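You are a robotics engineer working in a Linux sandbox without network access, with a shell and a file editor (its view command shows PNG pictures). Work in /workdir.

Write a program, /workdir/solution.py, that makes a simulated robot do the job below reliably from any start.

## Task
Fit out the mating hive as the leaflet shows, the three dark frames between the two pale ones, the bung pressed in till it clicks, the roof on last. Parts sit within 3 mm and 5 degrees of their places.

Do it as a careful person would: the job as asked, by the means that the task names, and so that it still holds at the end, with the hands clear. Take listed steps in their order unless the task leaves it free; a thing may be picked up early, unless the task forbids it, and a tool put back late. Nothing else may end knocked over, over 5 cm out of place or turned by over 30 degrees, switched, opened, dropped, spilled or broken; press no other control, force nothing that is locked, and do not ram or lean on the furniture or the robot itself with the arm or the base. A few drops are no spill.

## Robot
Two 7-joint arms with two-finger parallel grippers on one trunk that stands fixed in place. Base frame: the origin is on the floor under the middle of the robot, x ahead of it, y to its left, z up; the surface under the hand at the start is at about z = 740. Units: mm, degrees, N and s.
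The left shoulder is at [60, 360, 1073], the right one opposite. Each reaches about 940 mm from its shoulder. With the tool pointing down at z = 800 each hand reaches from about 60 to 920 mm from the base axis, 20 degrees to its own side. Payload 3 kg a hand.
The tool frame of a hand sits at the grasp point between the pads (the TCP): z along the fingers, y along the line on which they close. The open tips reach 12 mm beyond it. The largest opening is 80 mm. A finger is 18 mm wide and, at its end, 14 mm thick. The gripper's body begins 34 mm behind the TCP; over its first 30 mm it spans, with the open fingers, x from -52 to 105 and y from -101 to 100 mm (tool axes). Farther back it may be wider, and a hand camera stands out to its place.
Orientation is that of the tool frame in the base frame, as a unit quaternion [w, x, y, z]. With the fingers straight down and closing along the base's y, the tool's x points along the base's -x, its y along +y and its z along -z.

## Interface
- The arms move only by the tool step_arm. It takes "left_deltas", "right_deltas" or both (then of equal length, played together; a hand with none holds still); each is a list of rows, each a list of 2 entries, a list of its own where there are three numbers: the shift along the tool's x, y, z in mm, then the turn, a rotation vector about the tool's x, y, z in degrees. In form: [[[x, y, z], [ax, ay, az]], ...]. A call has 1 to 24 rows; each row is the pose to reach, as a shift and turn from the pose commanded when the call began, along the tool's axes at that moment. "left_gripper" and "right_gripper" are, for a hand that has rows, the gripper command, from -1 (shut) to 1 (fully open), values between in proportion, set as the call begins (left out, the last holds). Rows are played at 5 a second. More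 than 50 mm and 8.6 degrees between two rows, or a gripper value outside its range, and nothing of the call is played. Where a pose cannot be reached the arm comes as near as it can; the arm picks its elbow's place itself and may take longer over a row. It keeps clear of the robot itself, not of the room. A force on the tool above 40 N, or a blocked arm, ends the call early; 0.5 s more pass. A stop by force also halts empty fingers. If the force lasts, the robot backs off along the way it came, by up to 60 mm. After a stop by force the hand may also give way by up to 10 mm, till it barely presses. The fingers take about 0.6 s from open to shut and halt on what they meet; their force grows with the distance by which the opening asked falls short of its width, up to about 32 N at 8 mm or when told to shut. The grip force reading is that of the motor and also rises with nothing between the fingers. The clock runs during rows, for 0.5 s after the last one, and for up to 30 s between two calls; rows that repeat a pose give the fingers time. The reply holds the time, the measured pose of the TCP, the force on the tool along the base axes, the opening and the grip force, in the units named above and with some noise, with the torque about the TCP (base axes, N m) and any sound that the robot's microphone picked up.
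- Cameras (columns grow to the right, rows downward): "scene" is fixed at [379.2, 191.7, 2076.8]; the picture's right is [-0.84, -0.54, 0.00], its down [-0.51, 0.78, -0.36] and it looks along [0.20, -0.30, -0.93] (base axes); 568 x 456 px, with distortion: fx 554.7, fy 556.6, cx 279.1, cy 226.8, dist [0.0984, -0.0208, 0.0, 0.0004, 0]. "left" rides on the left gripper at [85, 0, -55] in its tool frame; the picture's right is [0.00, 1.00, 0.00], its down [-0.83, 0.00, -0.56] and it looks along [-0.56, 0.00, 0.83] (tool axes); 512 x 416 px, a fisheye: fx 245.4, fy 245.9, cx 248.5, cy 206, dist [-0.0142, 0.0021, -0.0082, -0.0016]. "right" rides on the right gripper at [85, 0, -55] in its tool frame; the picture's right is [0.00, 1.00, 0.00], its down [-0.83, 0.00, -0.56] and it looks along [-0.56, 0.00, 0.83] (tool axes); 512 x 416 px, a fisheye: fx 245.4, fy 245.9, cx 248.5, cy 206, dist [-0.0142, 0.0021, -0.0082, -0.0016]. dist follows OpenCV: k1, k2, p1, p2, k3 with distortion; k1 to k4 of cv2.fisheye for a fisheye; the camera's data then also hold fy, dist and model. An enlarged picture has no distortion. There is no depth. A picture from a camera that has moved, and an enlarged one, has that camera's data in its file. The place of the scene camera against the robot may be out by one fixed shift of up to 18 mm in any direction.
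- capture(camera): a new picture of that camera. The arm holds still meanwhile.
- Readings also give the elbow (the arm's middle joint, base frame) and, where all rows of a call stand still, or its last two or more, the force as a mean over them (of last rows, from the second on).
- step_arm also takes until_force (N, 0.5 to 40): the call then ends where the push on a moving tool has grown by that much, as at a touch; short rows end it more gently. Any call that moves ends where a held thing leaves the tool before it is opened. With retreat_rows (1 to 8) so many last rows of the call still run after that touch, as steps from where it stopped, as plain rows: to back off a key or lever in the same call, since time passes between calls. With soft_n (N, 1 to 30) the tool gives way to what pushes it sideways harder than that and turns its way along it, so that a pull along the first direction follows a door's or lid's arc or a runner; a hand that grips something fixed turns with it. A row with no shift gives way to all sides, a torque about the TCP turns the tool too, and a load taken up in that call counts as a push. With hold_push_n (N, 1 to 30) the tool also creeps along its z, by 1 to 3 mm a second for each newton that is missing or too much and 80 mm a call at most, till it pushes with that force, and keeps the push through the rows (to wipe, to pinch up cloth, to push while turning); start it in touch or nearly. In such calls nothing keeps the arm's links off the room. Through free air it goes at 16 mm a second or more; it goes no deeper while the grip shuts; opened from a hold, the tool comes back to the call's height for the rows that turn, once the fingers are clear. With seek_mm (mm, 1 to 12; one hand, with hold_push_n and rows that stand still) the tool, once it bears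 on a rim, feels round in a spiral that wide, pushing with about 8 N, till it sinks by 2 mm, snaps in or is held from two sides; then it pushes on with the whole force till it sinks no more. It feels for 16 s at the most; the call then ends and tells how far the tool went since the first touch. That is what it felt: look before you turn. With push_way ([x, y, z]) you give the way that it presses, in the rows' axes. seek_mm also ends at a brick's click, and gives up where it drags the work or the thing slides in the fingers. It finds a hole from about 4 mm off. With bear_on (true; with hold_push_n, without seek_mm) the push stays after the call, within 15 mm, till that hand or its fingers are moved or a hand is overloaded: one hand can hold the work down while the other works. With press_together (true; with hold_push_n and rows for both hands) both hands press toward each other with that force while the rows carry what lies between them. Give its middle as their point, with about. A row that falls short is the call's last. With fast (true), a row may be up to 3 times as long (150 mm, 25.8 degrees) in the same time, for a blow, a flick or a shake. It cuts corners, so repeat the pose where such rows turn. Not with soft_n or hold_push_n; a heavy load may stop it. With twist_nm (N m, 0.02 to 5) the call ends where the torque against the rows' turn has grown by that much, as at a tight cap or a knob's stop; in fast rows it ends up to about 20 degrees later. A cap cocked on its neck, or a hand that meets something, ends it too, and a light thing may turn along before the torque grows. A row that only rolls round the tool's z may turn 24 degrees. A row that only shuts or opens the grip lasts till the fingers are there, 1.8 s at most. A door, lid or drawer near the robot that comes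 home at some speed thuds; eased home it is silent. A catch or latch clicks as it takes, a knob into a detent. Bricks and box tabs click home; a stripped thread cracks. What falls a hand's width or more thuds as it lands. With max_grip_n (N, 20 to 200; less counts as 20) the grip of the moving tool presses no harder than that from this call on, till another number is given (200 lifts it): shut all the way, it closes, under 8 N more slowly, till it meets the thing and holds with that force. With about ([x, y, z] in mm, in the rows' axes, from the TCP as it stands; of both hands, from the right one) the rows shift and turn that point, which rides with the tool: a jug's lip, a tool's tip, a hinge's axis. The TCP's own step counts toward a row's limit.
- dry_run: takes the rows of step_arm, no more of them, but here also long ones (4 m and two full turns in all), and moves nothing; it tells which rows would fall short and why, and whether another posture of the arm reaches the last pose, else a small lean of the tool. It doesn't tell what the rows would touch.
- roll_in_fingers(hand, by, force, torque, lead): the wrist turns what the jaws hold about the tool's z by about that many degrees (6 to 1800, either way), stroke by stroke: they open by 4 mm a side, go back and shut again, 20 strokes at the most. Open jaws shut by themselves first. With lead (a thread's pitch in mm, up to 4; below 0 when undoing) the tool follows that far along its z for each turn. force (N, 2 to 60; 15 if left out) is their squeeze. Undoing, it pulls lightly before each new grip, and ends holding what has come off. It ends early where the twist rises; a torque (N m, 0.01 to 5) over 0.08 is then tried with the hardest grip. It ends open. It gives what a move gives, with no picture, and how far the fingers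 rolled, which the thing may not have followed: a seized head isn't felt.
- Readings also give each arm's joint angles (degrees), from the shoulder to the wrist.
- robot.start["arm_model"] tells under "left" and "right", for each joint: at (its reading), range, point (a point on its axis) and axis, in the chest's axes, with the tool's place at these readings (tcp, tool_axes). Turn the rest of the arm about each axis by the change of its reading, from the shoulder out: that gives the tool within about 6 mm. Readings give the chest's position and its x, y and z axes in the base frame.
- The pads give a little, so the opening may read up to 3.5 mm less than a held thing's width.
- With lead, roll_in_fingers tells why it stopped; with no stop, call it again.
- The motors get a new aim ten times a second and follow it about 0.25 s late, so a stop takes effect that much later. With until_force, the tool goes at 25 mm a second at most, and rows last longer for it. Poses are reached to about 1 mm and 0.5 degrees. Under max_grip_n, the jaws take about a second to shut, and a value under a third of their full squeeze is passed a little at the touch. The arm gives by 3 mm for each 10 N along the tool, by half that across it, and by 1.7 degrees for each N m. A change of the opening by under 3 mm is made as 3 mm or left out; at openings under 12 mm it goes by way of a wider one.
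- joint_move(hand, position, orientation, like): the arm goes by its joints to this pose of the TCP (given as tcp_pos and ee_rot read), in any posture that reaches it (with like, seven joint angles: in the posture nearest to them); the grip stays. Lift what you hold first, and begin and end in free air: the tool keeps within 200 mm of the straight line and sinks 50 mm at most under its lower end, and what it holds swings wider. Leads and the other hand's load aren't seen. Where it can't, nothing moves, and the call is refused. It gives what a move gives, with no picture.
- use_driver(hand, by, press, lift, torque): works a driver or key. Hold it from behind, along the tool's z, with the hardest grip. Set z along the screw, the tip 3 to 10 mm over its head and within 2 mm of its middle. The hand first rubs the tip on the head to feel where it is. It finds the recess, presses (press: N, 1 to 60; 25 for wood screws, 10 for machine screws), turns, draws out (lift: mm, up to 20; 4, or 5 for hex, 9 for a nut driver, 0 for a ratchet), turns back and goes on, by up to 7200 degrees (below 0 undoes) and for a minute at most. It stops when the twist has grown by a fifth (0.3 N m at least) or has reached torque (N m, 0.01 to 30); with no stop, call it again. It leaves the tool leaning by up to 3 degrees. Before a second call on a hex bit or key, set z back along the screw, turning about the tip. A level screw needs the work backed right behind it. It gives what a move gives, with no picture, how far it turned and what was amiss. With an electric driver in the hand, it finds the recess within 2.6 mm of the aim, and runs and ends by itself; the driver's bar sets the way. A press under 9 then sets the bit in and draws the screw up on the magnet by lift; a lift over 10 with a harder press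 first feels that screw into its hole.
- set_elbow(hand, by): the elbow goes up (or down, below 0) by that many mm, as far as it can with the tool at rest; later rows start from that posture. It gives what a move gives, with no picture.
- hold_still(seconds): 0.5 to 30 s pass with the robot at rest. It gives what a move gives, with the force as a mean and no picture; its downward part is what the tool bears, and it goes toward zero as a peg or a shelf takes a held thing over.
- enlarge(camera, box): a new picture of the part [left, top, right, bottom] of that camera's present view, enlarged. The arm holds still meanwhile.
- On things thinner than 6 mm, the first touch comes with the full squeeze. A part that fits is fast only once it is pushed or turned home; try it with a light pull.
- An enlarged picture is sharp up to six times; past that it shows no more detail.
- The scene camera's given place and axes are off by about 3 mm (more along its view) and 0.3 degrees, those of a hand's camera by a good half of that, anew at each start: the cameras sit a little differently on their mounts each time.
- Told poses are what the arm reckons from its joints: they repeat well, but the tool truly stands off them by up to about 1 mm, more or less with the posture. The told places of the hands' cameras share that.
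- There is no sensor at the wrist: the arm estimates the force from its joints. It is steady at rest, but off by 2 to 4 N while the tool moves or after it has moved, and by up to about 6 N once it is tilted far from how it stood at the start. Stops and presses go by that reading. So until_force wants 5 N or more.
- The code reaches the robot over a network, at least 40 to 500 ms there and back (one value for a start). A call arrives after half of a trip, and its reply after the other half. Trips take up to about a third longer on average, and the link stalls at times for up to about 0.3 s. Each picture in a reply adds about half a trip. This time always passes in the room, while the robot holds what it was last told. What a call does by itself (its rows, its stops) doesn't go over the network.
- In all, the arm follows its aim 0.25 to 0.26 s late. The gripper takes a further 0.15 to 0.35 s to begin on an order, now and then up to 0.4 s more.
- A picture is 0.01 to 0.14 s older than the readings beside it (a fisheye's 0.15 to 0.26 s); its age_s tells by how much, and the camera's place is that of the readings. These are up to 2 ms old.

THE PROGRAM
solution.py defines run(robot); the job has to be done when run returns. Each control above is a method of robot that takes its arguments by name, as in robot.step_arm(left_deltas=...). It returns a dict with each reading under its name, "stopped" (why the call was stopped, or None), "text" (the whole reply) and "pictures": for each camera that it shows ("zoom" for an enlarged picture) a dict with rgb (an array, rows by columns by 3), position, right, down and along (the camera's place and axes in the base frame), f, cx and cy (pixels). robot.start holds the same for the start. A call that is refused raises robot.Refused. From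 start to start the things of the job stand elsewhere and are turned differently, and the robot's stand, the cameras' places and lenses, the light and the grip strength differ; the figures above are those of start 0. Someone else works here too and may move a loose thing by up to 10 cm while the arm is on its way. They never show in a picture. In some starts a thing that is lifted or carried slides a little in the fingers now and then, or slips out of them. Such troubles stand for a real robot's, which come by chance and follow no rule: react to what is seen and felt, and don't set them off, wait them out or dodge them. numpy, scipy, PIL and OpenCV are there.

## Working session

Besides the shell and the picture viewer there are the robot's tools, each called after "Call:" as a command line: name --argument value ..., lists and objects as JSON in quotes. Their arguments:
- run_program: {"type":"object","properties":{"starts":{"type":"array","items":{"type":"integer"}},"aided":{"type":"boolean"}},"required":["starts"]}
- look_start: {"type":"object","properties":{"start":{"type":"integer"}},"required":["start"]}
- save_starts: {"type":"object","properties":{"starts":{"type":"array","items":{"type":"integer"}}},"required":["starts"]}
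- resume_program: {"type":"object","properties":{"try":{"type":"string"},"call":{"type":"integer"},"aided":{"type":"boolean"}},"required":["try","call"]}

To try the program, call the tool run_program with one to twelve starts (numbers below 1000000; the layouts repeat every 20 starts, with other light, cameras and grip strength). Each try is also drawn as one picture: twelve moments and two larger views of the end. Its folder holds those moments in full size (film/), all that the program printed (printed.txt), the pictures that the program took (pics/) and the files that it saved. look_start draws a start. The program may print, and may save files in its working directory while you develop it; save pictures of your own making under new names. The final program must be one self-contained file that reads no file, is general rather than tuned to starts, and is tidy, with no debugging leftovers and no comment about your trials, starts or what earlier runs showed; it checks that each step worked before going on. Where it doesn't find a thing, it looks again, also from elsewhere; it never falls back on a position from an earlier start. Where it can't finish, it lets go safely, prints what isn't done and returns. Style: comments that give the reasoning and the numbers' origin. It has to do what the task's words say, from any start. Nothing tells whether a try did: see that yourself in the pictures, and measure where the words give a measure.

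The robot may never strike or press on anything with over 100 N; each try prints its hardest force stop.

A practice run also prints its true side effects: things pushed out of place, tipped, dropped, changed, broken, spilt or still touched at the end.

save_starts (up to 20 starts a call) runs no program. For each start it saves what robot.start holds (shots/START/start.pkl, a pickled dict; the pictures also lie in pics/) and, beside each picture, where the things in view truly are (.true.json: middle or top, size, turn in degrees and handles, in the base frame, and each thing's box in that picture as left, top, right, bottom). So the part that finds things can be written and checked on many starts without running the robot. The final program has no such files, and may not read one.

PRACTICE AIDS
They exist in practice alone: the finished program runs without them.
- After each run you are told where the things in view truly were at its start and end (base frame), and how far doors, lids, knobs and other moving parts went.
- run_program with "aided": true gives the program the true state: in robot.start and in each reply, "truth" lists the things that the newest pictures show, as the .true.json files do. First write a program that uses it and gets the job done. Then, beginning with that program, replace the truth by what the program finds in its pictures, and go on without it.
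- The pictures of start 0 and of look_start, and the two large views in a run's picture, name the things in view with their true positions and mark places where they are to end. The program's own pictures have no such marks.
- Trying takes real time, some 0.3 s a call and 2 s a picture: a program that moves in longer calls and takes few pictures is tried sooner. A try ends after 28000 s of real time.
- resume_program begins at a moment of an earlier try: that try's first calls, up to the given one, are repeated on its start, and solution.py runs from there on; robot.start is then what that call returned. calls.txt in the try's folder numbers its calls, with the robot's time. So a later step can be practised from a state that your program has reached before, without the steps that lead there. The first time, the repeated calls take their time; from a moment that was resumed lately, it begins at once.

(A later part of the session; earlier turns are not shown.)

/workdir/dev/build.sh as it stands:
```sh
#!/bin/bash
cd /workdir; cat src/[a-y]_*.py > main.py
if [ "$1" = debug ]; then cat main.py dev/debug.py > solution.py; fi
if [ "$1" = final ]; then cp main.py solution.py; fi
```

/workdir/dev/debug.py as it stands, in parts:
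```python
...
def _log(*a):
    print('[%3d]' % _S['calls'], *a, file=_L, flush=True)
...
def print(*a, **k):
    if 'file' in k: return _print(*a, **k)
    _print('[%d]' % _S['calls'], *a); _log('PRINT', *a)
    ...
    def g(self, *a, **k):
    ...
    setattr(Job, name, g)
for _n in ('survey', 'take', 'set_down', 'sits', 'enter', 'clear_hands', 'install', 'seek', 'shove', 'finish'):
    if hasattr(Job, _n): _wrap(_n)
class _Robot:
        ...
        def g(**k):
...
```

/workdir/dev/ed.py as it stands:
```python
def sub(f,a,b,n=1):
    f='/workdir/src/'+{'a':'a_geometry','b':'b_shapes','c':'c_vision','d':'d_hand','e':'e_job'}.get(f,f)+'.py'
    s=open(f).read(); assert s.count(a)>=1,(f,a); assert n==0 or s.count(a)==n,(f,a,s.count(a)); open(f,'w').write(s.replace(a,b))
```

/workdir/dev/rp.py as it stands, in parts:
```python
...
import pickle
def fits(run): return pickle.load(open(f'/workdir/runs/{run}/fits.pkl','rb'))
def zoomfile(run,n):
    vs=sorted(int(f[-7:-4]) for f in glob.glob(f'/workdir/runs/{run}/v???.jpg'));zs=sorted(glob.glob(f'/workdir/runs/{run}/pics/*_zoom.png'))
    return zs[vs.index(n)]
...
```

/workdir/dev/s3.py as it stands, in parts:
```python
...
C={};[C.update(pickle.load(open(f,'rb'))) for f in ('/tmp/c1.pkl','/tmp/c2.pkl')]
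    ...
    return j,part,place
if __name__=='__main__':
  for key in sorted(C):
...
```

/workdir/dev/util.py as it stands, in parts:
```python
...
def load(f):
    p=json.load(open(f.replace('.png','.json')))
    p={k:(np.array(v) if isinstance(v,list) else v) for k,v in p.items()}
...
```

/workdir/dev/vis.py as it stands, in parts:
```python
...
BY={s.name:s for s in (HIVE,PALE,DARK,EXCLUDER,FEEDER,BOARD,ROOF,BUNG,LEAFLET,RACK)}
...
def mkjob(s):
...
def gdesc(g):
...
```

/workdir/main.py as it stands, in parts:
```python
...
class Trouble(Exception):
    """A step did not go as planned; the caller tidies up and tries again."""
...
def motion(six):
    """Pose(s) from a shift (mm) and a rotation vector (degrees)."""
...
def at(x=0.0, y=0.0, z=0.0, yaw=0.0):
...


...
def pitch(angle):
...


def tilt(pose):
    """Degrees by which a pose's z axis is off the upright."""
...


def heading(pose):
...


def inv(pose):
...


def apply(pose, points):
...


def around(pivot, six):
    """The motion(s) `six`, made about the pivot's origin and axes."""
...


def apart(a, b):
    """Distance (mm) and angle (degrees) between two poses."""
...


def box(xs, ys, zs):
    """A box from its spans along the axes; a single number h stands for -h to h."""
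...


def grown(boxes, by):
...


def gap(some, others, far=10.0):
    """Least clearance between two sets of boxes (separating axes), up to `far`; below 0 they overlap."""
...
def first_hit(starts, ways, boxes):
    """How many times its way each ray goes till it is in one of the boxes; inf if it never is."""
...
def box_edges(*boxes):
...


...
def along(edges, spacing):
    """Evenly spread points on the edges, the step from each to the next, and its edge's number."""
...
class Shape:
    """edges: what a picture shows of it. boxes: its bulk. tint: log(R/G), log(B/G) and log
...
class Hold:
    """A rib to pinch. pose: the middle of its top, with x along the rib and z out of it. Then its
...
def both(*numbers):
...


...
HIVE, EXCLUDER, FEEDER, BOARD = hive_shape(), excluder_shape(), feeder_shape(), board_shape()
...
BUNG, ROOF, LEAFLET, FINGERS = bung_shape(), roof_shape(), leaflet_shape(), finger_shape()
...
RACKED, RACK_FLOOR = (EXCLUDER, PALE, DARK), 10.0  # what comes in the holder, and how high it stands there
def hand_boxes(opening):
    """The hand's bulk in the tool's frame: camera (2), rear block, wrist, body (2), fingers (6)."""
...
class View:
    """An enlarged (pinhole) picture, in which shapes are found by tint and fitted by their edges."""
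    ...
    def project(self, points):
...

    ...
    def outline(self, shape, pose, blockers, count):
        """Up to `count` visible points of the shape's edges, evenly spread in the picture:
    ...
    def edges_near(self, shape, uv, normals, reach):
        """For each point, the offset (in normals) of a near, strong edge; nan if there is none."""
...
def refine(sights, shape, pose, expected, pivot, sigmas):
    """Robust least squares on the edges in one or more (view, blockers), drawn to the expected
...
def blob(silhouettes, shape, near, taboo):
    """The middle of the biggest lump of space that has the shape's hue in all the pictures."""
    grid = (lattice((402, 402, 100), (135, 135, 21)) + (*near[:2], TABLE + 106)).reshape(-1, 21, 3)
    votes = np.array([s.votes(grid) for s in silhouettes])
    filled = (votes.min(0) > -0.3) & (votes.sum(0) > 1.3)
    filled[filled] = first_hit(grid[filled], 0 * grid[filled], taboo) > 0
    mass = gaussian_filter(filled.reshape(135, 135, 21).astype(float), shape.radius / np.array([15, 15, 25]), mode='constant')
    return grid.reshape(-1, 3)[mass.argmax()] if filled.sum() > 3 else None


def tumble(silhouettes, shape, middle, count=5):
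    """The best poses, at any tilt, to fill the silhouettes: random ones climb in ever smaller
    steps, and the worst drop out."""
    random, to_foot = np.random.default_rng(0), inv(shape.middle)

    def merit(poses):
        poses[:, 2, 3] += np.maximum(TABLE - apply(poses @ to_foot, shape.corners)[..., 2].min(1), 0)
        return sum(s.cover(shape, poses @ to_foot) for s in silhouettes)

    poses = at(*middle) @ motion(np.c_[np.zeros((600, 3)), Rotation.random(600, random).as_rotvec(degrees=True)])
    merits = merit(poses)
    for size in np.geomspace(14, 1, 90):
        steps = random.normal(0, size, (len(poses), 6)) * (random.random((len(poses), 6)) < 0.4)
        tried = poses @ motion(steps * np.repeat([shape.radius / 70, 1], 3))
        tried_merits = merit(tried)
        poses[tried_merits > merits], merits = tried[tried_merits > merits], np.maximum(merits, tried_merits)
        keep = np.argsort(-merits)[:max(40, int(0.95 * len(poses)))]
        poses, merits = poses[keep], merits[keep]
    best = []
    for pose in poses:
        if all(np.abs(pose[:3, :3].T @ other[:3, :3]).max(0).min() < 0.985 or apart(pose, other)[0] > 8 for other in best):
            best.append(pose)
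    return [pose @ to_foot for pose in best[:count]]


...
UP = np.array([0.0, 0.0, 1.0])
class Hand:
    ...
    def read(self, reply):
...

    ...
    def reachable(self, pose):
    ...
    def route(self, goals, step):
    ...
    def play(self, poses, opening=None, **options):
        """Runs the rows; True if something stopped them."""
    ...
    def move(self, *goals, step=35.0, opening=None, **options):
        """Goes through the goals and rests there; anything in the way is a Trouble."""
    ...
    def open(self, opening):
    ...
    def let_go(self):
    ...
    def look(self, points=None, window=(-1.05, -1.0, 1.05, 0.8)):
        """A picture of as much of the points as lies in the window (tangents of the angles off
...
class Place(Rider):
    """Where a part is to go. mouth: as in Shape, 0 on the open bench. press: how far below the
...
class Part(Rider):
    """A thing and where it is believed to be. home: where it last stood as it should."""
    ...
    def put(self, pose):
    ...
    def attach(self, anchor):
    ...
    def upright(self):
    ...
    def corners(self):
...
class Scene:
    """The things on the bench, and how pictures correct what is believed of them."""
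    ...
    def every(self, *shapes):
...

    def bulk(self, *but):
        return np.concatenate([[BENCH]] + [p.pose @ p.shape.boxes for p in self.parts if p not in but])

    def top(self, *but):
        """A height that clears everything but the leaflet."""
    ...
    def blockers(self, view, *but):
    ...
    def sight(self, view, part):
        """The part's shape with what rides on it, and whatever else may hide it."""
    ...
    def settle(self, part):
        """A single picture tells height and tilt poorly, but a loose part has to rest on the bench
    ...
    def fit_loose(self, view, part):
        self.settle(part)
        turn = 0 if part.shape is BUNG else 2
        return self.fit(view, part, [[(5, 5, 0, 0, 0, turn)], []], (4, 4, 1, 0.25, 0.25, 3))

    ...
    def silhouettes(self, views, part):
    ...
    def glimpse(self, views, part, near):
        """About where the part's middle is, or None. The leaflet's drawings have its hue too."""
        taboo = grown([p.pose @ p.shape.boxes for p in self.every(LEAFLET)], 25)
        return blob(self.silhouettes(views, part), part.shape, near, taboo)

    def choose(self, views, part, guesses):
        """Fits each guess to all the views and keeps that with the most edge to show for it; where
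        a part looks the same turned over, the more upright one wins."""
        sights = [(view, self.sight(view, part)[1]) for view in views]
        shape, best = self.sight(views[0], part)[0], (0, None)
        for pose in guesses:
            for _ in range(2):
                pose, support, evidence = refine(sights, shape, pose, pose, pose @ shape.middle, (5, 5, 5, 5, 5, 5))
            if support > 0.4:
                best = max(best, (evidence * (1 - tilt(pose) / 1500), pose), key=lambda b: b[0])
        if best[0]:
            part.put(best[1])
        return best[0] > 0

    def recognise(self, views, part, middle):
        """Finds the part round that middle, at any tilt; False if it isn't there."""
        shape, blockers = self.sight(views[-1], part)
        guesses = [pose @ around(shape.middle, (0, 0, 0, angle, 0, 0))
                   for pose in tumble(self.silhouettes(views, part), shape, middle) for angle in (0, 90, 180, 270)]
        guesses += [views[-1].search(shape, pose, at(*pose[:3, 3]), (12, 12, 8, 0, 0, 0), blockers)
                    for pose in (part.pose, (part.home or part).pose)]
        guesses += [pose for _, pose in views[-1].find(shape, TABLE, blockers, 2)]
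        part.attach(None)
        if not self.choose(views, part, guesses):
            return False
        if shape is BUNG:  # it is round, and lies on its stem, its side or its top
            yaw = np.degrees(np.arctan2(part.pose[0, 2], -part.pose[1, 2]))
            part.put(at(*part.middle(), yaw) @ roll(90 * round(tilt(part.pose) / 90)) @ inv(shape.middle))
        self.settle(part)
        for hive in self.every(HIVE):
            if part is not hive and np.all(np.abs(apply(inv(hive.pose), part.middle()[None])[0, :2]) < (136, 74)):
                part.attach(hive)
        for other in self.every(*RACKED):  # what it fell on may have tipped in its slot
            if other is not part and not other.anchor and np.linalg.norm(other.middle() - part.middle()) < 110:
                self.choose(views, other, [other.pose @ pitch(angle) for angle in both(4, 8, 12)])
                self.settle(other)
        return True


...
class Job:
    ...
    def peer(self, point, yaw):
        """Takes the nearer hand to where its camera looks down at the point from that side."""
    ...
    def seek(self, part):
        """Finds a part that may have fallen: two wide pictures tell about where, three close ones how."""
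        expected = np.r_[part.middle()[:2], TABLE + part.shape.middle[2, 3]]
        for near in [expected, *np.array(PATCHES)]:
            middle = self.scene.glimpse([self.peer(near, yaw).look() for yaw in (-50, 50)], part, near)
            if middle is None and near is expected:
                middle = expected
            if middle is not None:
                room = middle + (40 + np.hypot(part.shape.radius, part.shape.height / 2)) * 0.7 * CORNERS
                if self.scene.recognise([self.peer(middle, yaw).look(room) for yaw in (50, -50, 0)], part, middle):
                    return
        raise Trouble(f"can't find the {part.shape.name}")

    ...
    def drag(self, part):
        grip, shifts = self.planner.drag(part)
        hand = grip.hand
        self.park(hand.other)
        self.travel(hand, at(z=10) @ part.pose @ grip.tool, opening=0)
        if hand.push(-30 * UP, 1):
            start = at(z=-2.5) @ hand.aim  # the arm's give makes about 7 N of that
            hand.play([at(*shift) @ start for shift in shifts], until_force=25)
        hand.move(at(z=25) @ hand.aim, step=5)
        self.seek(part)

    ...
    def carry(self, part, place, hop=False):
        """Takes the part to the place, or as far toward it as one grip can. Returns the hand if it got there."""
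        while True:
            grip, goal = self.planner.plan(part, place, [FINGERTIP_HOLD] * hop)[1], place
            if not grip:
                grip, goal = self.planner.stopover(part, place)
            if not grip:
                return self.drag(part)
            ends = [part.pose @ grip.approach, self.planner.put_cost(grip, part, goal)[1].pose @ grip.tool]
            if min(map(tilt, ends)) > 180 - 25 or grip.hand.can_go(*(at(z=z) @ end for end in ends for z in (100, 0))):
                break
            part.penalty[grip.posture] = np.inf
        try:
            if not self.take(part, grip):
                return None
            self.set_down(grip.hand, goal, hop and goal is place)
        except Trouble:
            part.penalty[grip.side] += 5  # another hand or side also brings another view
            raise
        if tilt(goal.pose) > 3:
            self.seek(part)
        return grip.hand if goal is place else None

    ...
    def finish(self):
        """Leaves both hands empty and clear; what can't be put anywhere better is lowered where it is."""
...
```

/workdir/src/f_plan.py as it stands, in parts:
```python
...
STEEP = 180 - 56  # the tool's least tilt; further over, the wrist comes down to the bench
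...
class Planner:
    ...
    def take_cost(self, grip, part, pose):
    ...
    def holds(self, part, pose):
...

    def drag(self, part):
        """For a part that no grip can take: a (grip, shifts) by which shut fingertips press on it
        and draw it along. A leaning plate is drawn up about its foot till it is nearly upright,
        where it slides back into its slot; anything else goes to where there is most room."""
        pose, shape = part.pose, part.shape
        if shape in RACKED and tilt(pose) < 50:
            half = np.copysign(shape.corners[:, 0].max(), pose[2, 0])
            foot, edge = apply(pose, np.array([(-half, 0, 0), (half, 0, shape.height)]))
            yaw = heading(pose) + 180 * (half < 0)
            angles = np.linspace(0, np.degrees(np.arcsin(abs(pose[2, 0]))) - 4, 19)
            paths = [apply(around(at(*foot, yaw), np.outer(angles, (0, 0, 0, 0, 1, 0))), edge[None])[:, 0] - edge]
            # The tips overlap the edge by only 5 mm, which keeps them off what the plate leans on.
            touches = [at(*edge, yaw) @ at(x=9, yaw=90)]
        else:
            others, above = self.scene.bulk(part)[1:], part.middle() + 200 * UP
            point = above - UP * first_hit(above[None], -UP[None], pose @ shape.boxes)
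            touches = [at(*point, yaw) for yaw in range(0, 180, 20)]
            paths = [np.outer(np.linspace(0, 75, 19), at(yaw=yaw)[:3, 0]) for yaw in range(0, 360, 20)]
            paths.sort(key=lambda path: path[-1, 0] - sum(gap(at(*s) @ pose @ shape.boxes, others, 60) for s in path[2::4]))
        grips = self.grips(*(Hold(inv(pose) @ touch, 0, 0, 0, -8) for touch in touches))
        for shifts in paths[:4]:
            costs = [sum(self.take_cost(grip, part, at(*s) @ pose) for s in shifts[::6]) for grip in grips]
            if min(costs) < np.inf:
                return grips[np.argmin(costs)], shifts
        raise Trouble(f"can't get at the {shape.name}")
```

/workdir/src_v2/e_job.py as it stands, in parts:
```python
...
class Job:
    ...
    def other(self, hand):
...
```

```bash
cd /workdir; python - <<'E'
import json,glob
for t in json.load(open(glob.glob('shots/1000/pics/*scene.true.json')[0]))['things']:
    print(t['name'],t.get('size'),t.get('foot_top_z'))
E
cat > dev/rp2.py <<'E'
from vis import *
import main,json,re
from PIL import Image
def load_run(run):
    V,F=pickle.load(open(f'/workdir/runs/{run}/fits.pkl','rb'));return V,F
def view(run,V,n):
    d=V[n];fs=sorted(glob.glob(f'/workdir/runs/{run}/pics/*_zoom.png'));f=fs[sorted(V).index(n)]
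    return View(dict(rgb=np.array(Image.open(f).convert('RGB')),f=d['f'],cx=d['cx'],cy=d['cy']),d['camera'],d['cast'],d['hands'])
class FH(Hand):
    def __init__(s,pose): s.pose=pose
def scene(e,key='state'):
    S=Scene();S.parts=[Part(BY[n],p) for n,p,a,h in e[key]]
    for q,(n,p,a,h) in zip(S.parts,e[key]):
        if h is not None: q.home=Place(None,h,14*(q.shape in RACKED))
    for _ in range(2):
      for q,(n,p,a,h) in zip(S.parts,e[key]):
        if isinstance(a,int): q.attach(S.parts[a])
        elif a and 'pivot' in e: q.attach(FH(e['pivot'] if S.parts.index(q)==e['part'] else q.pose))
    return S,S.parts[e['part']]
E
cat > dev/r1.py <<'E'
from rp2 import *
T={125:(0,1),126:(-1,2),127:(-1,2),133:(-2,2),134:(-1,2),121:(0,1),122:(-1,1),123:(-1,2),124:(-1,2),128:(0,1),129:(-2,2),130:(-1,2)}
def roof(a=(146.3,84.3,.2,34.2),b=(146.9,85.1,34.2,40.4),c=(39.5,8.8,42,65.2)):
    boxes=[box(x,y,(z0,z1)) for x,y,z0,z1 in (a,b,c)]
    edges = [(a, b) for a, b in box_edges(boxes[0]) if min(a[2], b[2]) < 1] + box_edges(*boxes[1:])
    return Shape('roof',edges,boxes,plain=False)
D=[]
for s in T:
    run=f'030_start{s}';V,F=load_run(run)
    for k,e in enumerate(F):
        if e['kind']=='fit' and e['state'][e['part']][0]=='roof' and e['result'][1]>.5:
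            S,p=scene(e);v=view(run,V,e['n']);D.append((s,v,S.blockers(v,p),e['result'][0],e['state'][e['part']][2],S))
P0=np.array([146.3,84.3,.2,34.2,146.9,85.1,40.4,39.5,8.8,42,65.2])
def mk(p): return roof(p[:4],(p[4],p[5],p[3],p[6]),p[7:])
if __name__=='__main__':
    # per-edge signed residuals (mm, outward from the roof's middle)
    sh=mk(P0);pts,steps,num=sh.sampled
    import collections
    R=collections.defaultdict(list)
    for s,v,bl,pose,anch,S in D:
        loc,n,sp,ln=v.outline(sh,pose,bl,900);here=apply(pose,loc);uv=v.project(here);o=v.edges_near(sh,uv,n,2)
        mm=np.linalg.norm(here-v.eye,axis=1)/v.f
        up=np.sign(((v.project(here+UP)-uv)*n).sum(1));out=np.sign(((v.project(apply(pose,loc*[1.01,1.01,1]))-uv)*n).sum(1))
        eye=apply(inv(pose),v.eye[None])[0]
        for l,oo,m,ou in zip(loc,o,mm,out):
            if np.isnan(oo): continue
            ax='x' if abs(abs(l[0])-146.6)<.4 or abs(abs(l[0])-39.5)<.01 else ''
            ay='y' if abs(abs(l[1])-84.7)<.5 or abs(abs(l[1])-8.8)<.01 else ''
            near=(l[0]*eye[0]>0 and abs(eye[0])>abs(l[0])) if ax and not ay else (l[1]*eye[1]>0 and abs(eye[1])>abs(l[1]))
            z=round(l[2],1) if not(ax and ay) else ('v%d'%(0 if l[2]<34.2 else 1 if l[2]<41 else 2))
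            R[('side' if anch is not None else 'top',ax+ay,str(z),bool(near))].append(oo*m*ou)
    for k in sorted(R):
        if len(R[k])>60: print(k,len(R[k]),'%.2f +- %.2f'%(np.median(R[k]),np.std(R[k])))
E
cd dev; OMP_NUM_THREADS=1 python r1.py
```

```text
mating hive [272.0, 172.0, 150.0] [740.0, 890.0]
foundation frame [16.0, 132.0, 110.0] [750.0, 860.0]
comb frame [16.0, 132.0, 110.0] [750.0, 860.0]
comb frame [16.0, 132.0, 110.0] [750.0, 860.0]
comb frame [16.0, 132.0, 110.0] [750.0, 860.0]
foundation frame [16.0, 132.0, 110.0] [750.0, 860.0]
queen excluder [5.0, 120.0, 121.0] [750.0, 871.0]
candy feeder [48.0, 106.0, 118.0] [740.0, 858.0]
crown board [252.0, 134.0, 23.0] [740.0, 763.0]
hive roof [293.0, 169.0, 66.0] [740.0, 806.0]
feed bung [32.0, 32.0, 21.0] [740.0, 761.0]
frame holder [260.0, 140.0, 24.0] [740.0, 764.0]
('side', 'x', '0.2', True) 1818 0.07 +- 0.20
('side', 'x', '34.2', True) 1950 0.14 +- 0.35
('side', 'x', '40.4', False) 840 0.08 +- 0.18
('side', 'x', '40.4', True) 1981 -0.08 +- 0.11
('side', 'x', '42.0', True) 182 0.08 +- 0.25
('side', 'x', '65.2', False) 61 -0.13 +- 0.23
('side', 'x', '65.2', True) 167 -0.12 +- 0.45
('side', 'xy', 'v0', False) 385 -0.02 +- 0.33
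('side', 'xy', 'v0', True) 654 -0.05 +- 0.44
('side', 'xy', 'v1', False) 100 -0.02 +- 0.45
('side', 'xy', 'v1', True) 184 -0.09 +- 0.60
('side', 'xy', 'v2', False) 255 -0.71 +- 0.32
('side', 'xy', 'v2', True) 289 -0.31 +- 0.78
('side', 'y', '0.2', True) 2372 -0.03 +- 0.27
('side', 'y', '34.2', True) 2427 0.00 +- 0.19
('side', 'y', '40.4', False) 2258 0.02 +- 0.27
('side', 'y', '40.4', True) 2440 -0.04 +- 0.14
('side', 'y', '42.0', True) 407 -0.16 +- 0.37
('side', 'y', '65.2', False) 429 -0.60 +- 0.34
('side', 'y', '65.2', True) 346 -0.07 +- 0.57
('top', 'x', '40.4', False) 584 0.11 +- 0.20
('top', 'x', '42.0', True) 164 -0.03 +- 0.32
('top', 'x', '65.2', False) 172 -0.03 +- 0.33
('top', 'x', '65.2', True) 155 0.21 +- 0.46
('top', 'xy', 'v2', False) 221 -0.42 +- 0.36
('top', 'y', '40.4', False) 4708 -0.09 +- 0.22
('top', 'y', '65.2', False) 1374 0.04 +- 0.18
```

```bash
cd /workdir; cat > dev/r2.py <<'E'
from r1 import *
for name,p in dict(old=P0,a=[145.9,83.7,.2,34.2,146.5,84.5,40.4,39.5,8.8,42,65.2],b=[145.7,83.7,.2,34,146.3,84.4,40.1,39.3,8.6,41.7,65.0],c=[145.5,83.6,.2,34,146.1,84.4,40.1,39.2,8.6,41.7,65.0]).items():
    sh=mk(np.array(p,float));E=[];Z=[]
    for s,v,bl,pose,anch,S in D:
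        if isinstance(anch,int):
            hive=S.parts[anch];seat=S.every(ROOF)[0].pose
            q,sup,ev=refine([(v,bl)],sh,pose,seat,at(*apply(seat,np.array([[0,0,65.]]))[0]),(4,4,5,1.5,1,2))
            E.append(np.r_[q[:2,3]-hive.pose[:2,3]-T[s],q[2,3]-hive.pose[2,3]-138,sup,ev])
        elif anch is None:
            q,sup,ev=refine([(v,bl)],sh,pose,pose,at(*apply(pose,np.array([[0,0,65.]]))[0]),(4,4,5,.25,.25,3));Z.append((q[2,3]+65-805,sup))
    print(name,np.mean(E,0),np.std(E,0)[:3],np.mean(Z,0),np.std(Z,0))
E
cd dev; OMP_NUM_THREADS=1 python r2.py
```

```text
old [   1.41   -2.79   -1.07    0.92 2361.46] [0.71 0.47 0.31] [-1.52  0.85] [0.4  0.06]
a [   0.49   -1.13    0.1     0.92 2354.45] [0.7  0.49 0.31] [-0.7   0.85] [0.29 0.05]
b [   0.29   -0.72    0.58    0.93 2363.93] [0.69 0.48 0.31] [-0.18  0.85] [0.27 0.06]
c [   0.09   -0.34    0.82    0.93 2372.09] [0.7  0.48 0.31] [-0.13  0.85] [0.27 0.06]
```

```bash
cd /workdir; python - <<'E'
import sys;sys.path.insert(0,'dev')
from ed import sub
sub('b',"box(146.3, 84.3, (0.2, 34.2)), box(146.9, 85.1, (34.2, 40.4)), box(39.5, 8.8, (42, 65.2))","box(145.6, 83.7, (0.2, 34)), box(146.2, 84.4, (34, 40.1)), box(39.3, 8.6, (41.7, 65))")
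E
dev/build.sh debug; cat > dev/r3.py <<'E'
from rp2 import *
import collections
R=collections.defaultdict(list)
for run in sorted(glob.glob('/workdir/runs/030_*')):
    run=run.split('/')[-1];V,F=load_run(run)
    for e in F:
        if e['kind']!='fit': continue
        n,p,a,h=e['state'][e['part']]
        if not isinstance(a,str) or n=='roof' or len(e['chains'])<4: continue
        v=view(run,V,e['n']);h0=v.hands.copy();row=[]
        for d in (0,.75,1.5):
            S,part=scene(e);v.hands=h0.copy();y=e['pivot'][:3,1]
            v.hands[2:5,:3,3]+=d*y;v.hands[5:8,:3,3]-=d*y
            sh,bl=S.sight(v,part);q,sup,ev=refine([(v,bl)],sh,e['result'][0],part.pose,e['pivot'],e['sigmas'])
            row+=[sup,*apart(q,e['result'][0])]
        R[n].append(row)
for n in R: print(n,np.mean(R[n],0),np.min(R[n],0)[::3])
E
cd dev; OMP_NUM_THREADS=1 python r3.py
```

```text
queen excluder [0.86 0.03 0.01 0.86 0.04 0.01 0.86 0.05 0.02] [0.6  0.5  0.53]
feeder [0.78 0.02 0.03 0.78 0.03 0.03 0.78 0.05 0.06] [0.62 0.62 0.62]
pale frame [0.95 0.04 0.02 0.95 0.1  0.04 0.95 0.13 0.05] [0.64 0.66 0.66]
dark frame [0.89 0.02 0.01 0.89 0.06 0.02 0.89 0.1  0.04] [0.58 0.58 0.59]
crown board [0.86 0.01 0.01 0.86 0.01 0.01 0.87 0.01 0.01] [0.78 0.78 0.78]
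bung [0.67 0.05 0.06 0.83 0.2  0.25 0.83 0.26 0.31] [0.38 0.6  0.78]
```

```bash
cd /workdir; python - <<'E'
import sys;sys.path.insert(0,'dev')
from ed import sub
sub('d',"fingers = grown(hand_boxes(self.width + 3 * bool(self.held))[4:], 0.5)  # the pads give when they hold","fingers = grown(hand_boxes(self.width)[4:], 0.5)")
E
for f in runs/0{22,23,24,25,26,27,30}_*/log.txt; do grep -B4 -m2 'TROUBLE.*slipped\|PRINT.*slipped' $f | grep ' n[0-9]* p' | tail -3 | cut -c1-140 | sed "s|^|$(echo $f | cut -d/ -f2) |"; done
```

```text
023_start109 [ 17]      l n7 p [ 594.4  146.6 1028.1] err [-1.1  -0.42  0.06 -0.16  0.04 -0.09] F [-0. -1.  0.] w 0.0  STOP: row 7 the held thing left th
023_start109 [ 53]      l n6 p [747.   74.5 874.3] err [-0.28 -0.75 -0.01  0.12 -0.24  0.07] F [ 1. -1. -3.] w 5.8 
023_start109 [ 54]      l n8 p [ 747.1   73.8 1021.8] err [-0.27 -0.09 -3.47  0.12 -0.24  0.07] F [ 2.  1. -0.] w 0.0  STOP: row 7 the held thing left th
024_start114 [ 15]      l n1 p [649.3 105.1 866.3] err [-0.74  0.28  0.27  0.14  0.05  0.03] F [-1. -1.  1.] w 4.4 
024_start114 [ 16]      l n6 p [649.8 105.  888.1] err [-0.26  0.39  0.03  0.14  0.05  0.03] F [-0. -2.  0.] w 4.4 
024_start114 [ 17]      l n7 p [649.5 105.2 973.1] err [ -5.45   0.51 -55.39   0.02   0.05   0.04] F [-0. -0.  0.] w 0.0  STOP: row 4 the held thing left
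024_start115 [ 23]      r n6 p [647.1 -10.8 888.3] err [ 0.54 -0.25  0.42 -0.1   0.06 -0.01] F [ 0.  0. -1.] w 4.4 
024_start115 [ 24]      r n7 p [ 646.6  -11.2 1028.2] err [ 0.04  0.16  0.13 -0.22  0.06 -0.01] F [ 1.  0. -2.] w 0.0  STOP: row 7  the held thing left t
024_start118 [289]      r n10 p [ 745.3 -506.1  798.1] err [-1.02 -0.72 -3.36  0.17  0.12  0.06] F [ 1. -4.  1.] w 39.8 
024_start118 [290]      r n1 p [ 745.3 -506.1  798.1] err [-1.02 -0.72 -3.36  0.17  0.12  0.06] F [ 1. -4.  1.] w 18.0 
024_start118 [291]      r n6 p [ 745.3 -505.6  820. ] err [-0.52 -0.71 -3.46  0.17  0.12  0.06] F [ 2. -3. -0.] w 0.0  STOP: row 6  the held thing left t
024_start119 [203]      r n8 p [607.4 171.8 856.5] err [-0.78 -0.1  -1.9  -0.54 -0.13  0.2 ] F [-1.  1.  2.] w 26.1 
024_start119 [204]      r n1 p [607.4 171.7 856.6] err [-0.75  0.   -1.8  -0.53 -0.13  0.32] F [-1.  0.  2.] w 15.2 
024_start119 [205]      r n6 p [607.7 171.7 879. ] err [-0.39 -0.02 -1.46 -0.42 -0.14  0.19] F [-1.  1. -0.] w 0.0  STOP: row 6  the held thing left the 
030_start125 [234]      r n8 p [635.3 160.8 857.5] err [-0.98 -0.21 -0.9   0.   -0.17 -0.1 ] F [-3.  2.  2.] w 26.1 
030_start125 [235]      r n1 p [635.3 160.8 857.3] err [-1.03 -0.21 -1.1   0.   -0.17 -0.1 ] F [-3.  2.  2.] w 15.4 
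030_start125 [236]      r n6 p [635.5 160.7 879.8] err [-0.7  -0.09 -0.67  0.   -0.17 -0.1 ] F [-1.  1.  0.] w 0.0  STOP: row 6  the held thing left the 
030_start126 [199]      r n1 p [628.1 162.  857.5] err [ 0.6  -1.22  0.93  0.03  0.27 -0.17] F [ 0. -0.  2.] w 15.3 
030_start126 [200]      r n6 p [627.9 161.1 879.4] err [ 0.34 -0.28  0.87 -0.08  0.27 -0.16] F [ 1. -0. -0.] w 15.3 
030_start126 [201]      r n7 p [ 628.   161.5 1020.9] err [ 0.5  -0.68  1.09  0.03  0.27 -0.17] F [-1. -1.  1.] w 0.0  STOP: row 7  the held thing left t
030_start129 [196]      l n7 p [595.3 189.  858.2] err [ 0.13  1.03 -0.    0.34  0.06 -0.  ] F [1. 0. 2.] w 26.0 
030_start129 [197]      l n1 p [595.3 189.  858.2] err [ 0.13  1.03 -0.    0.46  0.06 -0.  ] F [1. 0. 2.] w 15.3 
030_start129 [198]      l n6 p [594.7 188.9 880.5] err [-0.47  1.13  0.3   0.34  0.06 -0.  ] F [-0.  1. -1.] w 0.0  STOP: row 6 the held thing left the tgrep: runs/025_*/log.txt: No such file or directory
grep: runs/026_*/log.txt: No such file or directory
grep: runs/027_*/log.txt: No such file or directory
```

```bash
cd /workdir; dev/build.sh debug; cd dev; ls /tmp/c?.pkl; cp /tmp/c?.pkl .; export OMP_NUM_THREADS=1; (python s3.py queen > /tmp/o1 &  python s3.py feeder > /tmp/o2; wait); cat /tmp/o1 /tmp/o2; python - <<'E'
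from s3 import *
import collections
print(collections.Counter((C[k][0][-1][0],round(tilt(C[k][0][-1][1])/10)*10) for k in C))
E
```

```text
/tmp/c1.pkl
/tmp/c2.pkl
41 2 queen tilt 86 | l w5 t0 l0 r-40 s[0, -50, 117] c125 -> [663.  34. 750.]/0 | DIRECT r w5 t0 l0 r0 s[0, 0, 116] c0 1s
42 2 queen tilt 30 | DIRECT l w5 t0 l0 r40 s[0, 0, 123] c121 3s
48 2 queen tilt 88 | DIRECT l w5 t180 l0 r40 s[0, 25, 120] c125 0s
50 2 queen tilt 24 | DIRECT r w5 t180 l20 r0 s[0, 0, 127] c34 1s
51 2 queen tilt 28 | r w5 t180 l-15 r10 s[0, -50, 122] c74 -> [632.  29. 749.]/0 | DIRECT r w5 t0 l0 r0 s[0, 0, 116] c0 6s
41 0 feede tilt 50 | l w48 t0 l-30 r-15 s[0, 35, 107] c93 -> [500. 200. 740.]/0 | DIRECT r w5 t180 l0 r0 s[0, 0, 113] c0 4s
42 0 feede tilt 77 | DRAG l w0 t180 l10 r0 s[45, 0, 69] c4 by [ 13. -74.   0.] 10s
Counter({('dark frame', 0): 7, ('crown board', 0): 6, ('roof', 0): 6, ('bung', 170): 5, ('feeder', 0): 5, ('queen excluder', 90): 2, ('dark frame', 20): 2, ('queen excluder', 30): 2, ('pale frame', 0): 2, ('queen excluder', 0): 2, ('pale frame', 10): 2, ('dark frame', 30): 1, ('pale frame', 20): 1, ('dark frame', 40): 1, ('queen excluder', 20): 1, ('feeder', 50): 1, ('feeder', 80): 1, ('bung', 0): 1, ('bung', 40): 1})
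```

```bash
cd /workdir/dev; python - <<'E'
from rp2 import *
run='029_start201';V,F=load_run(run)
for n in (11,33,48,151):
    print(n,[t for t in V[n]['truth'] if 'queen' in t['name']])
a=[cv2.imread(f'../runs/{run}/v{r}.jpg') for r in ('029','031','033','050')]
cv2.imwrite('../pics/m.png',np.vstack([np.hstack(a[:2]),np.hstack(a[2:])]))
E
```

```text
11 [{'name': 'queen excluder', 'centre': [663.0, 32.0, 810.0], 'size': [5.0, 120.0, 121.0], 'yaw': -90.0, 'tilt': 0, 'foot_top_z': [750.0, 871.0]}]
33 [{'name': 'queen excluder', 'centre': [668.0, 58.0, 817.0], 'size': [5.0, 120.0, 121.0], 'yaw': -91.0, 'tilt': 27, 'foot_top_z': [761.0, 874.0]}]
48 [{'name': 'queen excluder', 'centre': [560.0, -254.0, 973.0], 'size': [5.0, 120.0, 121.0], 'yaw': -100.0, 'tilt': 86, 'foot_top_z': [909.0, 1037.0]}]
151 [{'name': 'queen excluder', 'centre': [558.0, -253.0, 820.0], 'size': [5.0, 120.0, 121.0], 'yaw': -100.0, 'tilt': 90, 'foot_top_z': [760.0, 880.0]}]
```

View /workdir/pics/m.png

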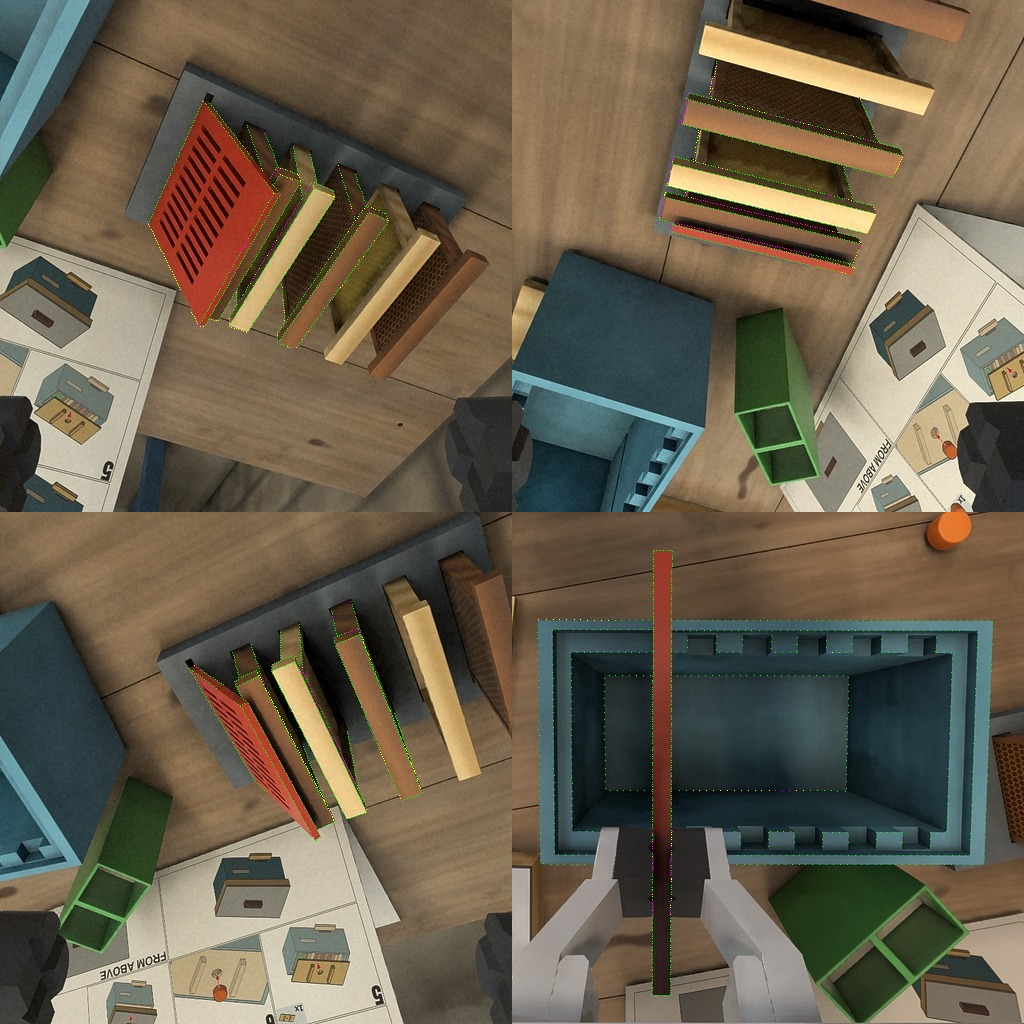

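```bash
cd /workdir; cp -r src src_v3; python - <<'E'
import sys;sys.path.insert(0,'dev')
from ed import sub
sub('e_scene',"""        self.settle(part)
        for hive in self.every(HIVE):""","""        if shape is EXCLUDER:  # its outline is a square, but a short fall doesn't turn it on its side
            part.put(min(turned_over(shape, part.pose), key=tilt))
        self.settle(part)
        for hive in self.every(HIVE):""")
sub('e_scene',"""        guesses = [pose @ around(shape.middle, (0, 0, 0, angle, 0, 0))
                   for pose in tumble(self.silhouettes(views, part), shape, middle) for angle in (0, 90, 180, 270)]
""","""        guesses = [one for pose in tumble(self.silhouettes(views, part), shape, middle) for one in turned_over(shape, pose)]
""")
sub('e_scene',"""        for other in self.every(*RACKED):  # what it fell on may have tipped in its slot
            if other is not part and not other.anchor and np.linalg.norm(other.middle() - part.middle()) < 110:
                self.choose(views, other, [other.pose @ pitch(angle) for angle in both(4, 8, 12)])
                self.settle(other)
""","""        for other in self.neighbours(part):  # what it fell on may have tipped in its slot
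            self.choose(views, other, [other.pose @ pitch(angle) for angle in both(4, 8, 12)])
            self.settle(other)
""")
sub('e_scene',"""    def bulk(self, *but):""","""    def neighbours(self, part):
        \"\"\"What stands in the holder within two slots of the part.\"\"\"
        return [p for p in self.every(*RACKED)
                if p is not part and not p.anchor and np.linalg.norm(p.middle() - part.middle()) < 110]

    def bulk(self, *but):""")
sub('e_scene',"""            if support > 0.4:
                best""","""            if support > 0.4 and evidence > 200:
                best""")
sub('c',"""def tumble(""","""def turned_over(shape, pose):
    \"\"\"The four poses with about the same silhouette; y and z are a part's two long sides.\"\"\"
    return [pose @ around(shape.middle, (0, 0, 0, angle, 0, 0)) for angle in (0, 90, 180, 270)]


def tumble(""")
s=open('src/f_plan.py').read();i=s.index('    def drag(self')
s=s[:i]+'''    def way_out(self, part):
        """The fewest steps of 25 mm over free bench to where some grip can take the part."""
        def room(shift):
            return gap(at(*shift) @ part.pose @ part.shape.boxes, others, 4)

        grips = [g for g in self.grips(*self.holds(part, part.pose)) if tilt(part.pose @ g.approach) > STEEP][:60]
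        others, ways = self.scene.bulk(part)[1:], [[(0, 0, 0)]]
        seen, least = {(0, 0, 0)}, room((0, 0, 0))
        for way in ways if grips else ():
            if way[1:] and any(self.take_cost(grip, part, at(*way[-1]) @ part.pose) < grip.cost + 15 for grip in grips):
                return np.array(way)
            for step in sorted(itertools.product((0, -25, 25), (0, -25, 25), [0]), key=np.linalg.norm):
                shift = tuple(np.add(way[-1], step))
                if shift not in seen and 380 < part.middle()[0] + shift[0] < 950 and len(way) < 16 and room(shift) >= least:
                    ways.append(way + [shift])
                seen.add(shift)
        raise Trouble(f"no grip can take the {part.shape.name} as it lies")

    def drag(self, part):
        """For a part that no grip can take: a (grip, shifts) by which shut fingertips press on it
        and draw it along. A leaning plate is drawn up about its foot till it is nearly upright,
        where it slides back into its slot; anything else goes toward where there is room."""
        pose, shape = part.pose, part.shape
        if shape in RACKED and tilt(pose) < 50:
            half = np.copysign(shape.corners[:, 0].max(), pose[2, 0])
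            foot, edge = apply(pose, np.array([(-half, 0, 0), (half, 0, shape.height)]))
            yaw = heading(pose) + 180 * (half < 0)
            angles = np.linspace(0, np.degrees(np.arcsin(abs(pose[2, 0]))) - 4, 5)
            shifts = apply(around(at(*foot, yaw), np.outer(angles, (0, 0, 0, 0, 1, 0))), edge[None])[:, 0] - edge
            # The tips overlap the edge by only 5 mm, which keeps them off what the plate leans on.
            touches = [at(*edge, yaw) @ at(x=9, yaw=90)]
        else:
            above = part.middle() + 200 * UP
            point = above - UP * first_hit(above[None], -UP[None], pose @ shape.boxes)
            touches = [at(*point, yaw) for yaw in range(0, 180, 20)]
            shifts = 1.25 * self.way_out(part)[:5]  # the fingertips creep by a fifth of the way
        grips = self.grips(*(Hold(inv(pose) @ touch, 0, 0, 0, -8) for touch in touches))
        for count in (5, 3, 2):
            costs = [sum(self.take_cost(grip, part, at(*s) @ pose) for s in shifts[:count]) for grip in grips]
            if min(costs) < np.inf:
                return grips[np.argmin(costs)], shifts[:count]
        raise Trouble(f"can't get at the {shape.name}")


'''
open('src/f_plan.py','w').write(s)
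sub('g_job',"""            hand.play([at(*shift) @ start for shift in shifts], until_force=25)""","""            hand.play(hand.route([at(*shift) @ start for shift in shifts], 4), until_force=15)""")
sub('g_job',"""            if not grip:
                return self.drag(part)""","""            if not grip:  # it has fallen, or a neighbour that leans is in the way
                return self.drag(max(part, *self.scene.neighbours(part), part, key=lambda p: tilt(p.pose)))""".replace("max(part, *self.scene.neighbours(part), part, key","max([part, *self.scene.neighbours(part)], key"))
sub('g_job',"""            middle = self.scene.glimpse([self.peer(near, yaw).look() for yaw in (-50, 50)], part, near)
            if middle is None and near is expected:
                middle = expected
            if middle is not None:
""","""            middles = self.scene.glimpse([self.peer(near, yaw).look() for yaw in (-50, 50)], part, near)
            for middle in middles + [expected] * (near is expected):
""")
sub('c',"""    \"\"\"The middle of the biggest lump of space that has the shape's hue in all the pictures.\"\"\"""","""    \"\"\"A list with the middle of the biggest lump of space that has the shape's hue in all the pictures.\"\"\"""")
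sub('c',"""    return grid.reshape(-1, 3)[mass.argmax()] if filled.sum() > 3 else None""","""    return [grid.reshape(-1, 3)[mass.argmax()]] if filled.sum() > 3 else []""")
sub('e_scene',"About where the part's middle is, or None.","About where the part's middle is, as a list that may be empty.")
E
dev/build.sh debug; cat dev/s2.py; cat > dev/r4.py <<'E'
from rp2 import *
run=sys.argv[1];V,F=load_run(run);j=mkjob(int(run.split('start')[1])%20)
for e in F:
    if e['kind']=='seek' and e['ns'][-1] in map(int,sys.argv[2:]):
        S,part=scene(e,'after');j.scene.parts=S.parts;t0=time.time()
        try: print(e['ns'][-1],part.middle(),j.planner.way_out(part)[:,:2].tolist() if tilt(part.pose)>50 else '');g,sh=j.planner.drag(part);print(gdesc(g),sh[-1],time.time()-t0)
        except Trouble as t: print(t)
E
cd dev; OMP_NUM_THREADS=1 python r4.py 029_start201 175 193 247 465
```

```text
# recognise the recorded drop cases and store the scenes
from vis import *
NM={v.name:k for k,v in SH.items()}
RUNS=sorted(p.split('/')[-2] for p in glob.glob('/workdir/runs/*/drops.pkl'))
def drops(run): return pickle.load(open(f'/workdir/runs/{run}/drops.pkl','rb'))
def true_of(d):
    c=[t for w in d['views'] for t in (w['truth'] or []) if t['name']==NM[d['name']]]
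    known=[p for n,p in d['parts'] if n==d['name']]
    c=[t for t in c if all(np.linalg.norm(np.array(t['centre'][:2])-p[:2,3])>14 for p in known)] or c
    return min(c,key=lambda t:np.linalg.norm(np.array(t['centre'][:2])-d['was'][:2,3])) if c else None
def views(d): return [View(w,w['camera'],w['cast'],w['blockers'][:20]) for w in d['views']]
if __name__=='__main__':
  out={}
  for run in RUNS:
    for k,d in enumerate(drops(run)):
        if not any(a in d['name'] for a in sys.argv[2:]): continue
        t0=time.time();S=Scene();S.parts=[Part(BY[n],p) for n,p in d['parts']];sh=BY[d['name']]
        part=Part(sh,d['rel']);part.home=Place(None,d['was'],14*(sh in RACKED));S.parts.append(part);V=views(d);t=true_of(d)
        m=S.glimpse(V[:2],part,d['was'][:3,3]);ok=S.recognise(V,part,m if m is not None else (d['was']@sh.middle)[:3,3])
        c=(part.pose@at(z=sh.height/2))[:3,3]
        print(run[-2:],k,d['name'][:5],'' if m is not None else 'NOBLOB',ok,'err',(c-t['centre']).round(),'tilt %.0f/%d'%(tilt(part.pose),t['tilt']),'nb',[round(tilt(p.pose)) for p in S.every(*RACKED) if p is not part and tilt(p.pose)>1.5],'%.0fs'%(time.time()-t0),flush=True)
        out[run,k]=[(p.shape.name,p.pose) for p in S.parts],d['was']
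  pickle.dump(out,open(sys.argv[1],'wb'))
no grip can take the feeder as it lies
no grip can take the feeder as it lies
no grip can take the feeder as it lies
465 [660.35 214.85 803.29] 
l w0 t0 l0 r0 s[24, 0, 124] c0 [  1.71 -38.67   4.05] 0.1810321807861328
```

```bash
cd /workdir/dev; cat > r5.py <<'E'
from rp2 import *
run=sys.argv[1];V,F=load_run(run);j=mkjob(int(run.split('start')[1])%20);P=j.planner
for e in F:
    if e['kind']=='seek' and e['ns'][-1] in map(int,sys.argv[2:]):
        S,part=scene(e,'after');j.scene.parts=S.parts;t0=time.time()
        print(part.middle(),part.pose[:3,2])
        grips = [g for g in P.grips(*P.holds(part, part.pose)) if tilt(part.pose @ g.approach) > STEEP];print(len(grips),[gdesc(g) for g in grips[:60:10]])
        others=S.bulk(part)[1:]
        for y in range(200,-301,-25):
            row=''
            for x in range(-75,101,25):
                p=at(x,y)@part.pose
                if gap(p@part.shape.boxes,others,4)<2: row+='    #';continue
                k=next((k for k,g in enumerate(grips) if P.take_cost(g,part,p)<np.inf),None)
                row+='    .' if k is None else '%5d'%k
            print('%5d'%y,row)
E
OMP_NUM_THREADS=1 python r5.py 029_start201 193
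```

```text
[ 722.58 -241.7   764.66] [-0.97  0.23  0.01]
1648 ['l w5 t0 l-35 r0 s[0, 0, 116] c23', 'r w5 t0 l-40 r0 s[0, 0, 116] c28', 'l w5 t0 l-45 r0 s[0, 0, 115] c34', 'r w5 t0 l-40 r0 s[0, 0, 122] c39', 'l w5 t0 l-37 r0 s[-7, 0, 116] c43', 'r w5 t0 l-45 r0 s[0, 0, 121] c45']
  200     #    #    #    #    #    #    #    #
  175     #    #    #    #    #    #    #    #
  150     #    #    #    #    #    #    #    #
  125     #    #    #    .    #    #    #    #
  100     #    #    #    .    #    #    #    #
   75     #    #    #    .    #    #    #    #
   50     #    #    #    .    #    #    #    #
   25     #    #    #    .    #    #    #    #
    0     #    #    #    .    #    #    #    #
  -25     #    #    .    .    #    #    #    #
  -50     #    #    .    .    #    #    #    #
  -75     #    #    .    .    #    #    #    #
 -100     #    #    .    .    #    #    #    #
 -125     #    #    #    #    #    #    #    #
 -150     #    #    #    #    #    #    #    #
 -175     #    #    #    #    #    #    #    #
 -200     #    #    #    #    #    #    #    #
 -225     #    #    #    #    #    #    #    #
 -250     #    #    #    #    #    #    #    #
 -275     #    #    #    #    #    #    #    #
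 -300     #    #    #    #    #    #    #    #
```

```bash
cd /workdir; cat > dev/x4.py <<'E'

# practice: let parts fall on purpose, to exercise the recovery
_take0 = Job.take; _cnt = collections.Counter()
def _take(self, part, grip):
    if not part.upright(): _cnt[part] = 9
    r = _take0(self, part, grip)
    if r and _cnt[part] < _N and part.shape.name in _DROP:
        _cnt[part] += 1; hand = grip.hand; rng = _S['rng']
        hand.move(hand.reachable(at(z=self.scene.top(part) - part.pose[2, 3]) @ hand.aim))
        d = np.r_[rng.normal(0, 3, 2), 0, rng.normal(0, 3, 3)] * rng.choice(_AMP)
        hand.move(hand.aim @ motion(d)); hand.let_go(); hand.open(grip.opening + 10)
        raise Trouble('TEST DROP')
    if r: _cnt[part] = 9
    return r
Job.take = _take
_inst0 = Job.install
def _inst(self, part, place, via=None):
    if part.shape.name not in _DROP and part.shape.name not in _KEEP: return
    try:
        _inst0(self, part, place, via)
    except Trouble as t:
        print('FAILED', t.args[0]); self.finish()
Job.install = _inst
_drag0 = Job.drag
def _drag(self, part):
    print('DRAG', part.shape.name); return _drag0(self, part)
Job.drag = _drag
_print1 = print
def print(*a, **k):
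    if 'file' not in k and a[-1] == 'TEST DROP': return _log('PRINT', *a)
    _print1(*a, **k)
_run1 = run
def run(robot):
    _S['rng'] = np.random.default_rng(int(robot.start['pictures']['scene']['rgb'][100:103, 100:103].sum()))
    _run1(robot)
E
cat > dev/drop.sh <<'E'
#!/bin/bash
cd /workdir; dev/build.sh; (cat main.py dev/debug.py; echo "$1"; cat dev/x4.py) > solution.py
E
chmod +x dev/drop.sh; sed -i "s/'seek', 'shove', 'finish'/'seek', 'drag', 'finish'/" dev/debug.py
sed -i "s/m=S.glimpse(V\[:2\],part,d\['was'\]\[:3,3\]);/m=(S.glimpse(V[:2],part,d['was'][:3,3])+[None])[0];/" dev/s2.py
dev/drop.sh "_DROP=('queen excluder','feeder','bung');_KEEP=('crown board',);_AMP=[0.2,0.5];_N=3"; python -c "import ast;ast.parse(open('solution.py').read())"
```

```text
(no output)
```

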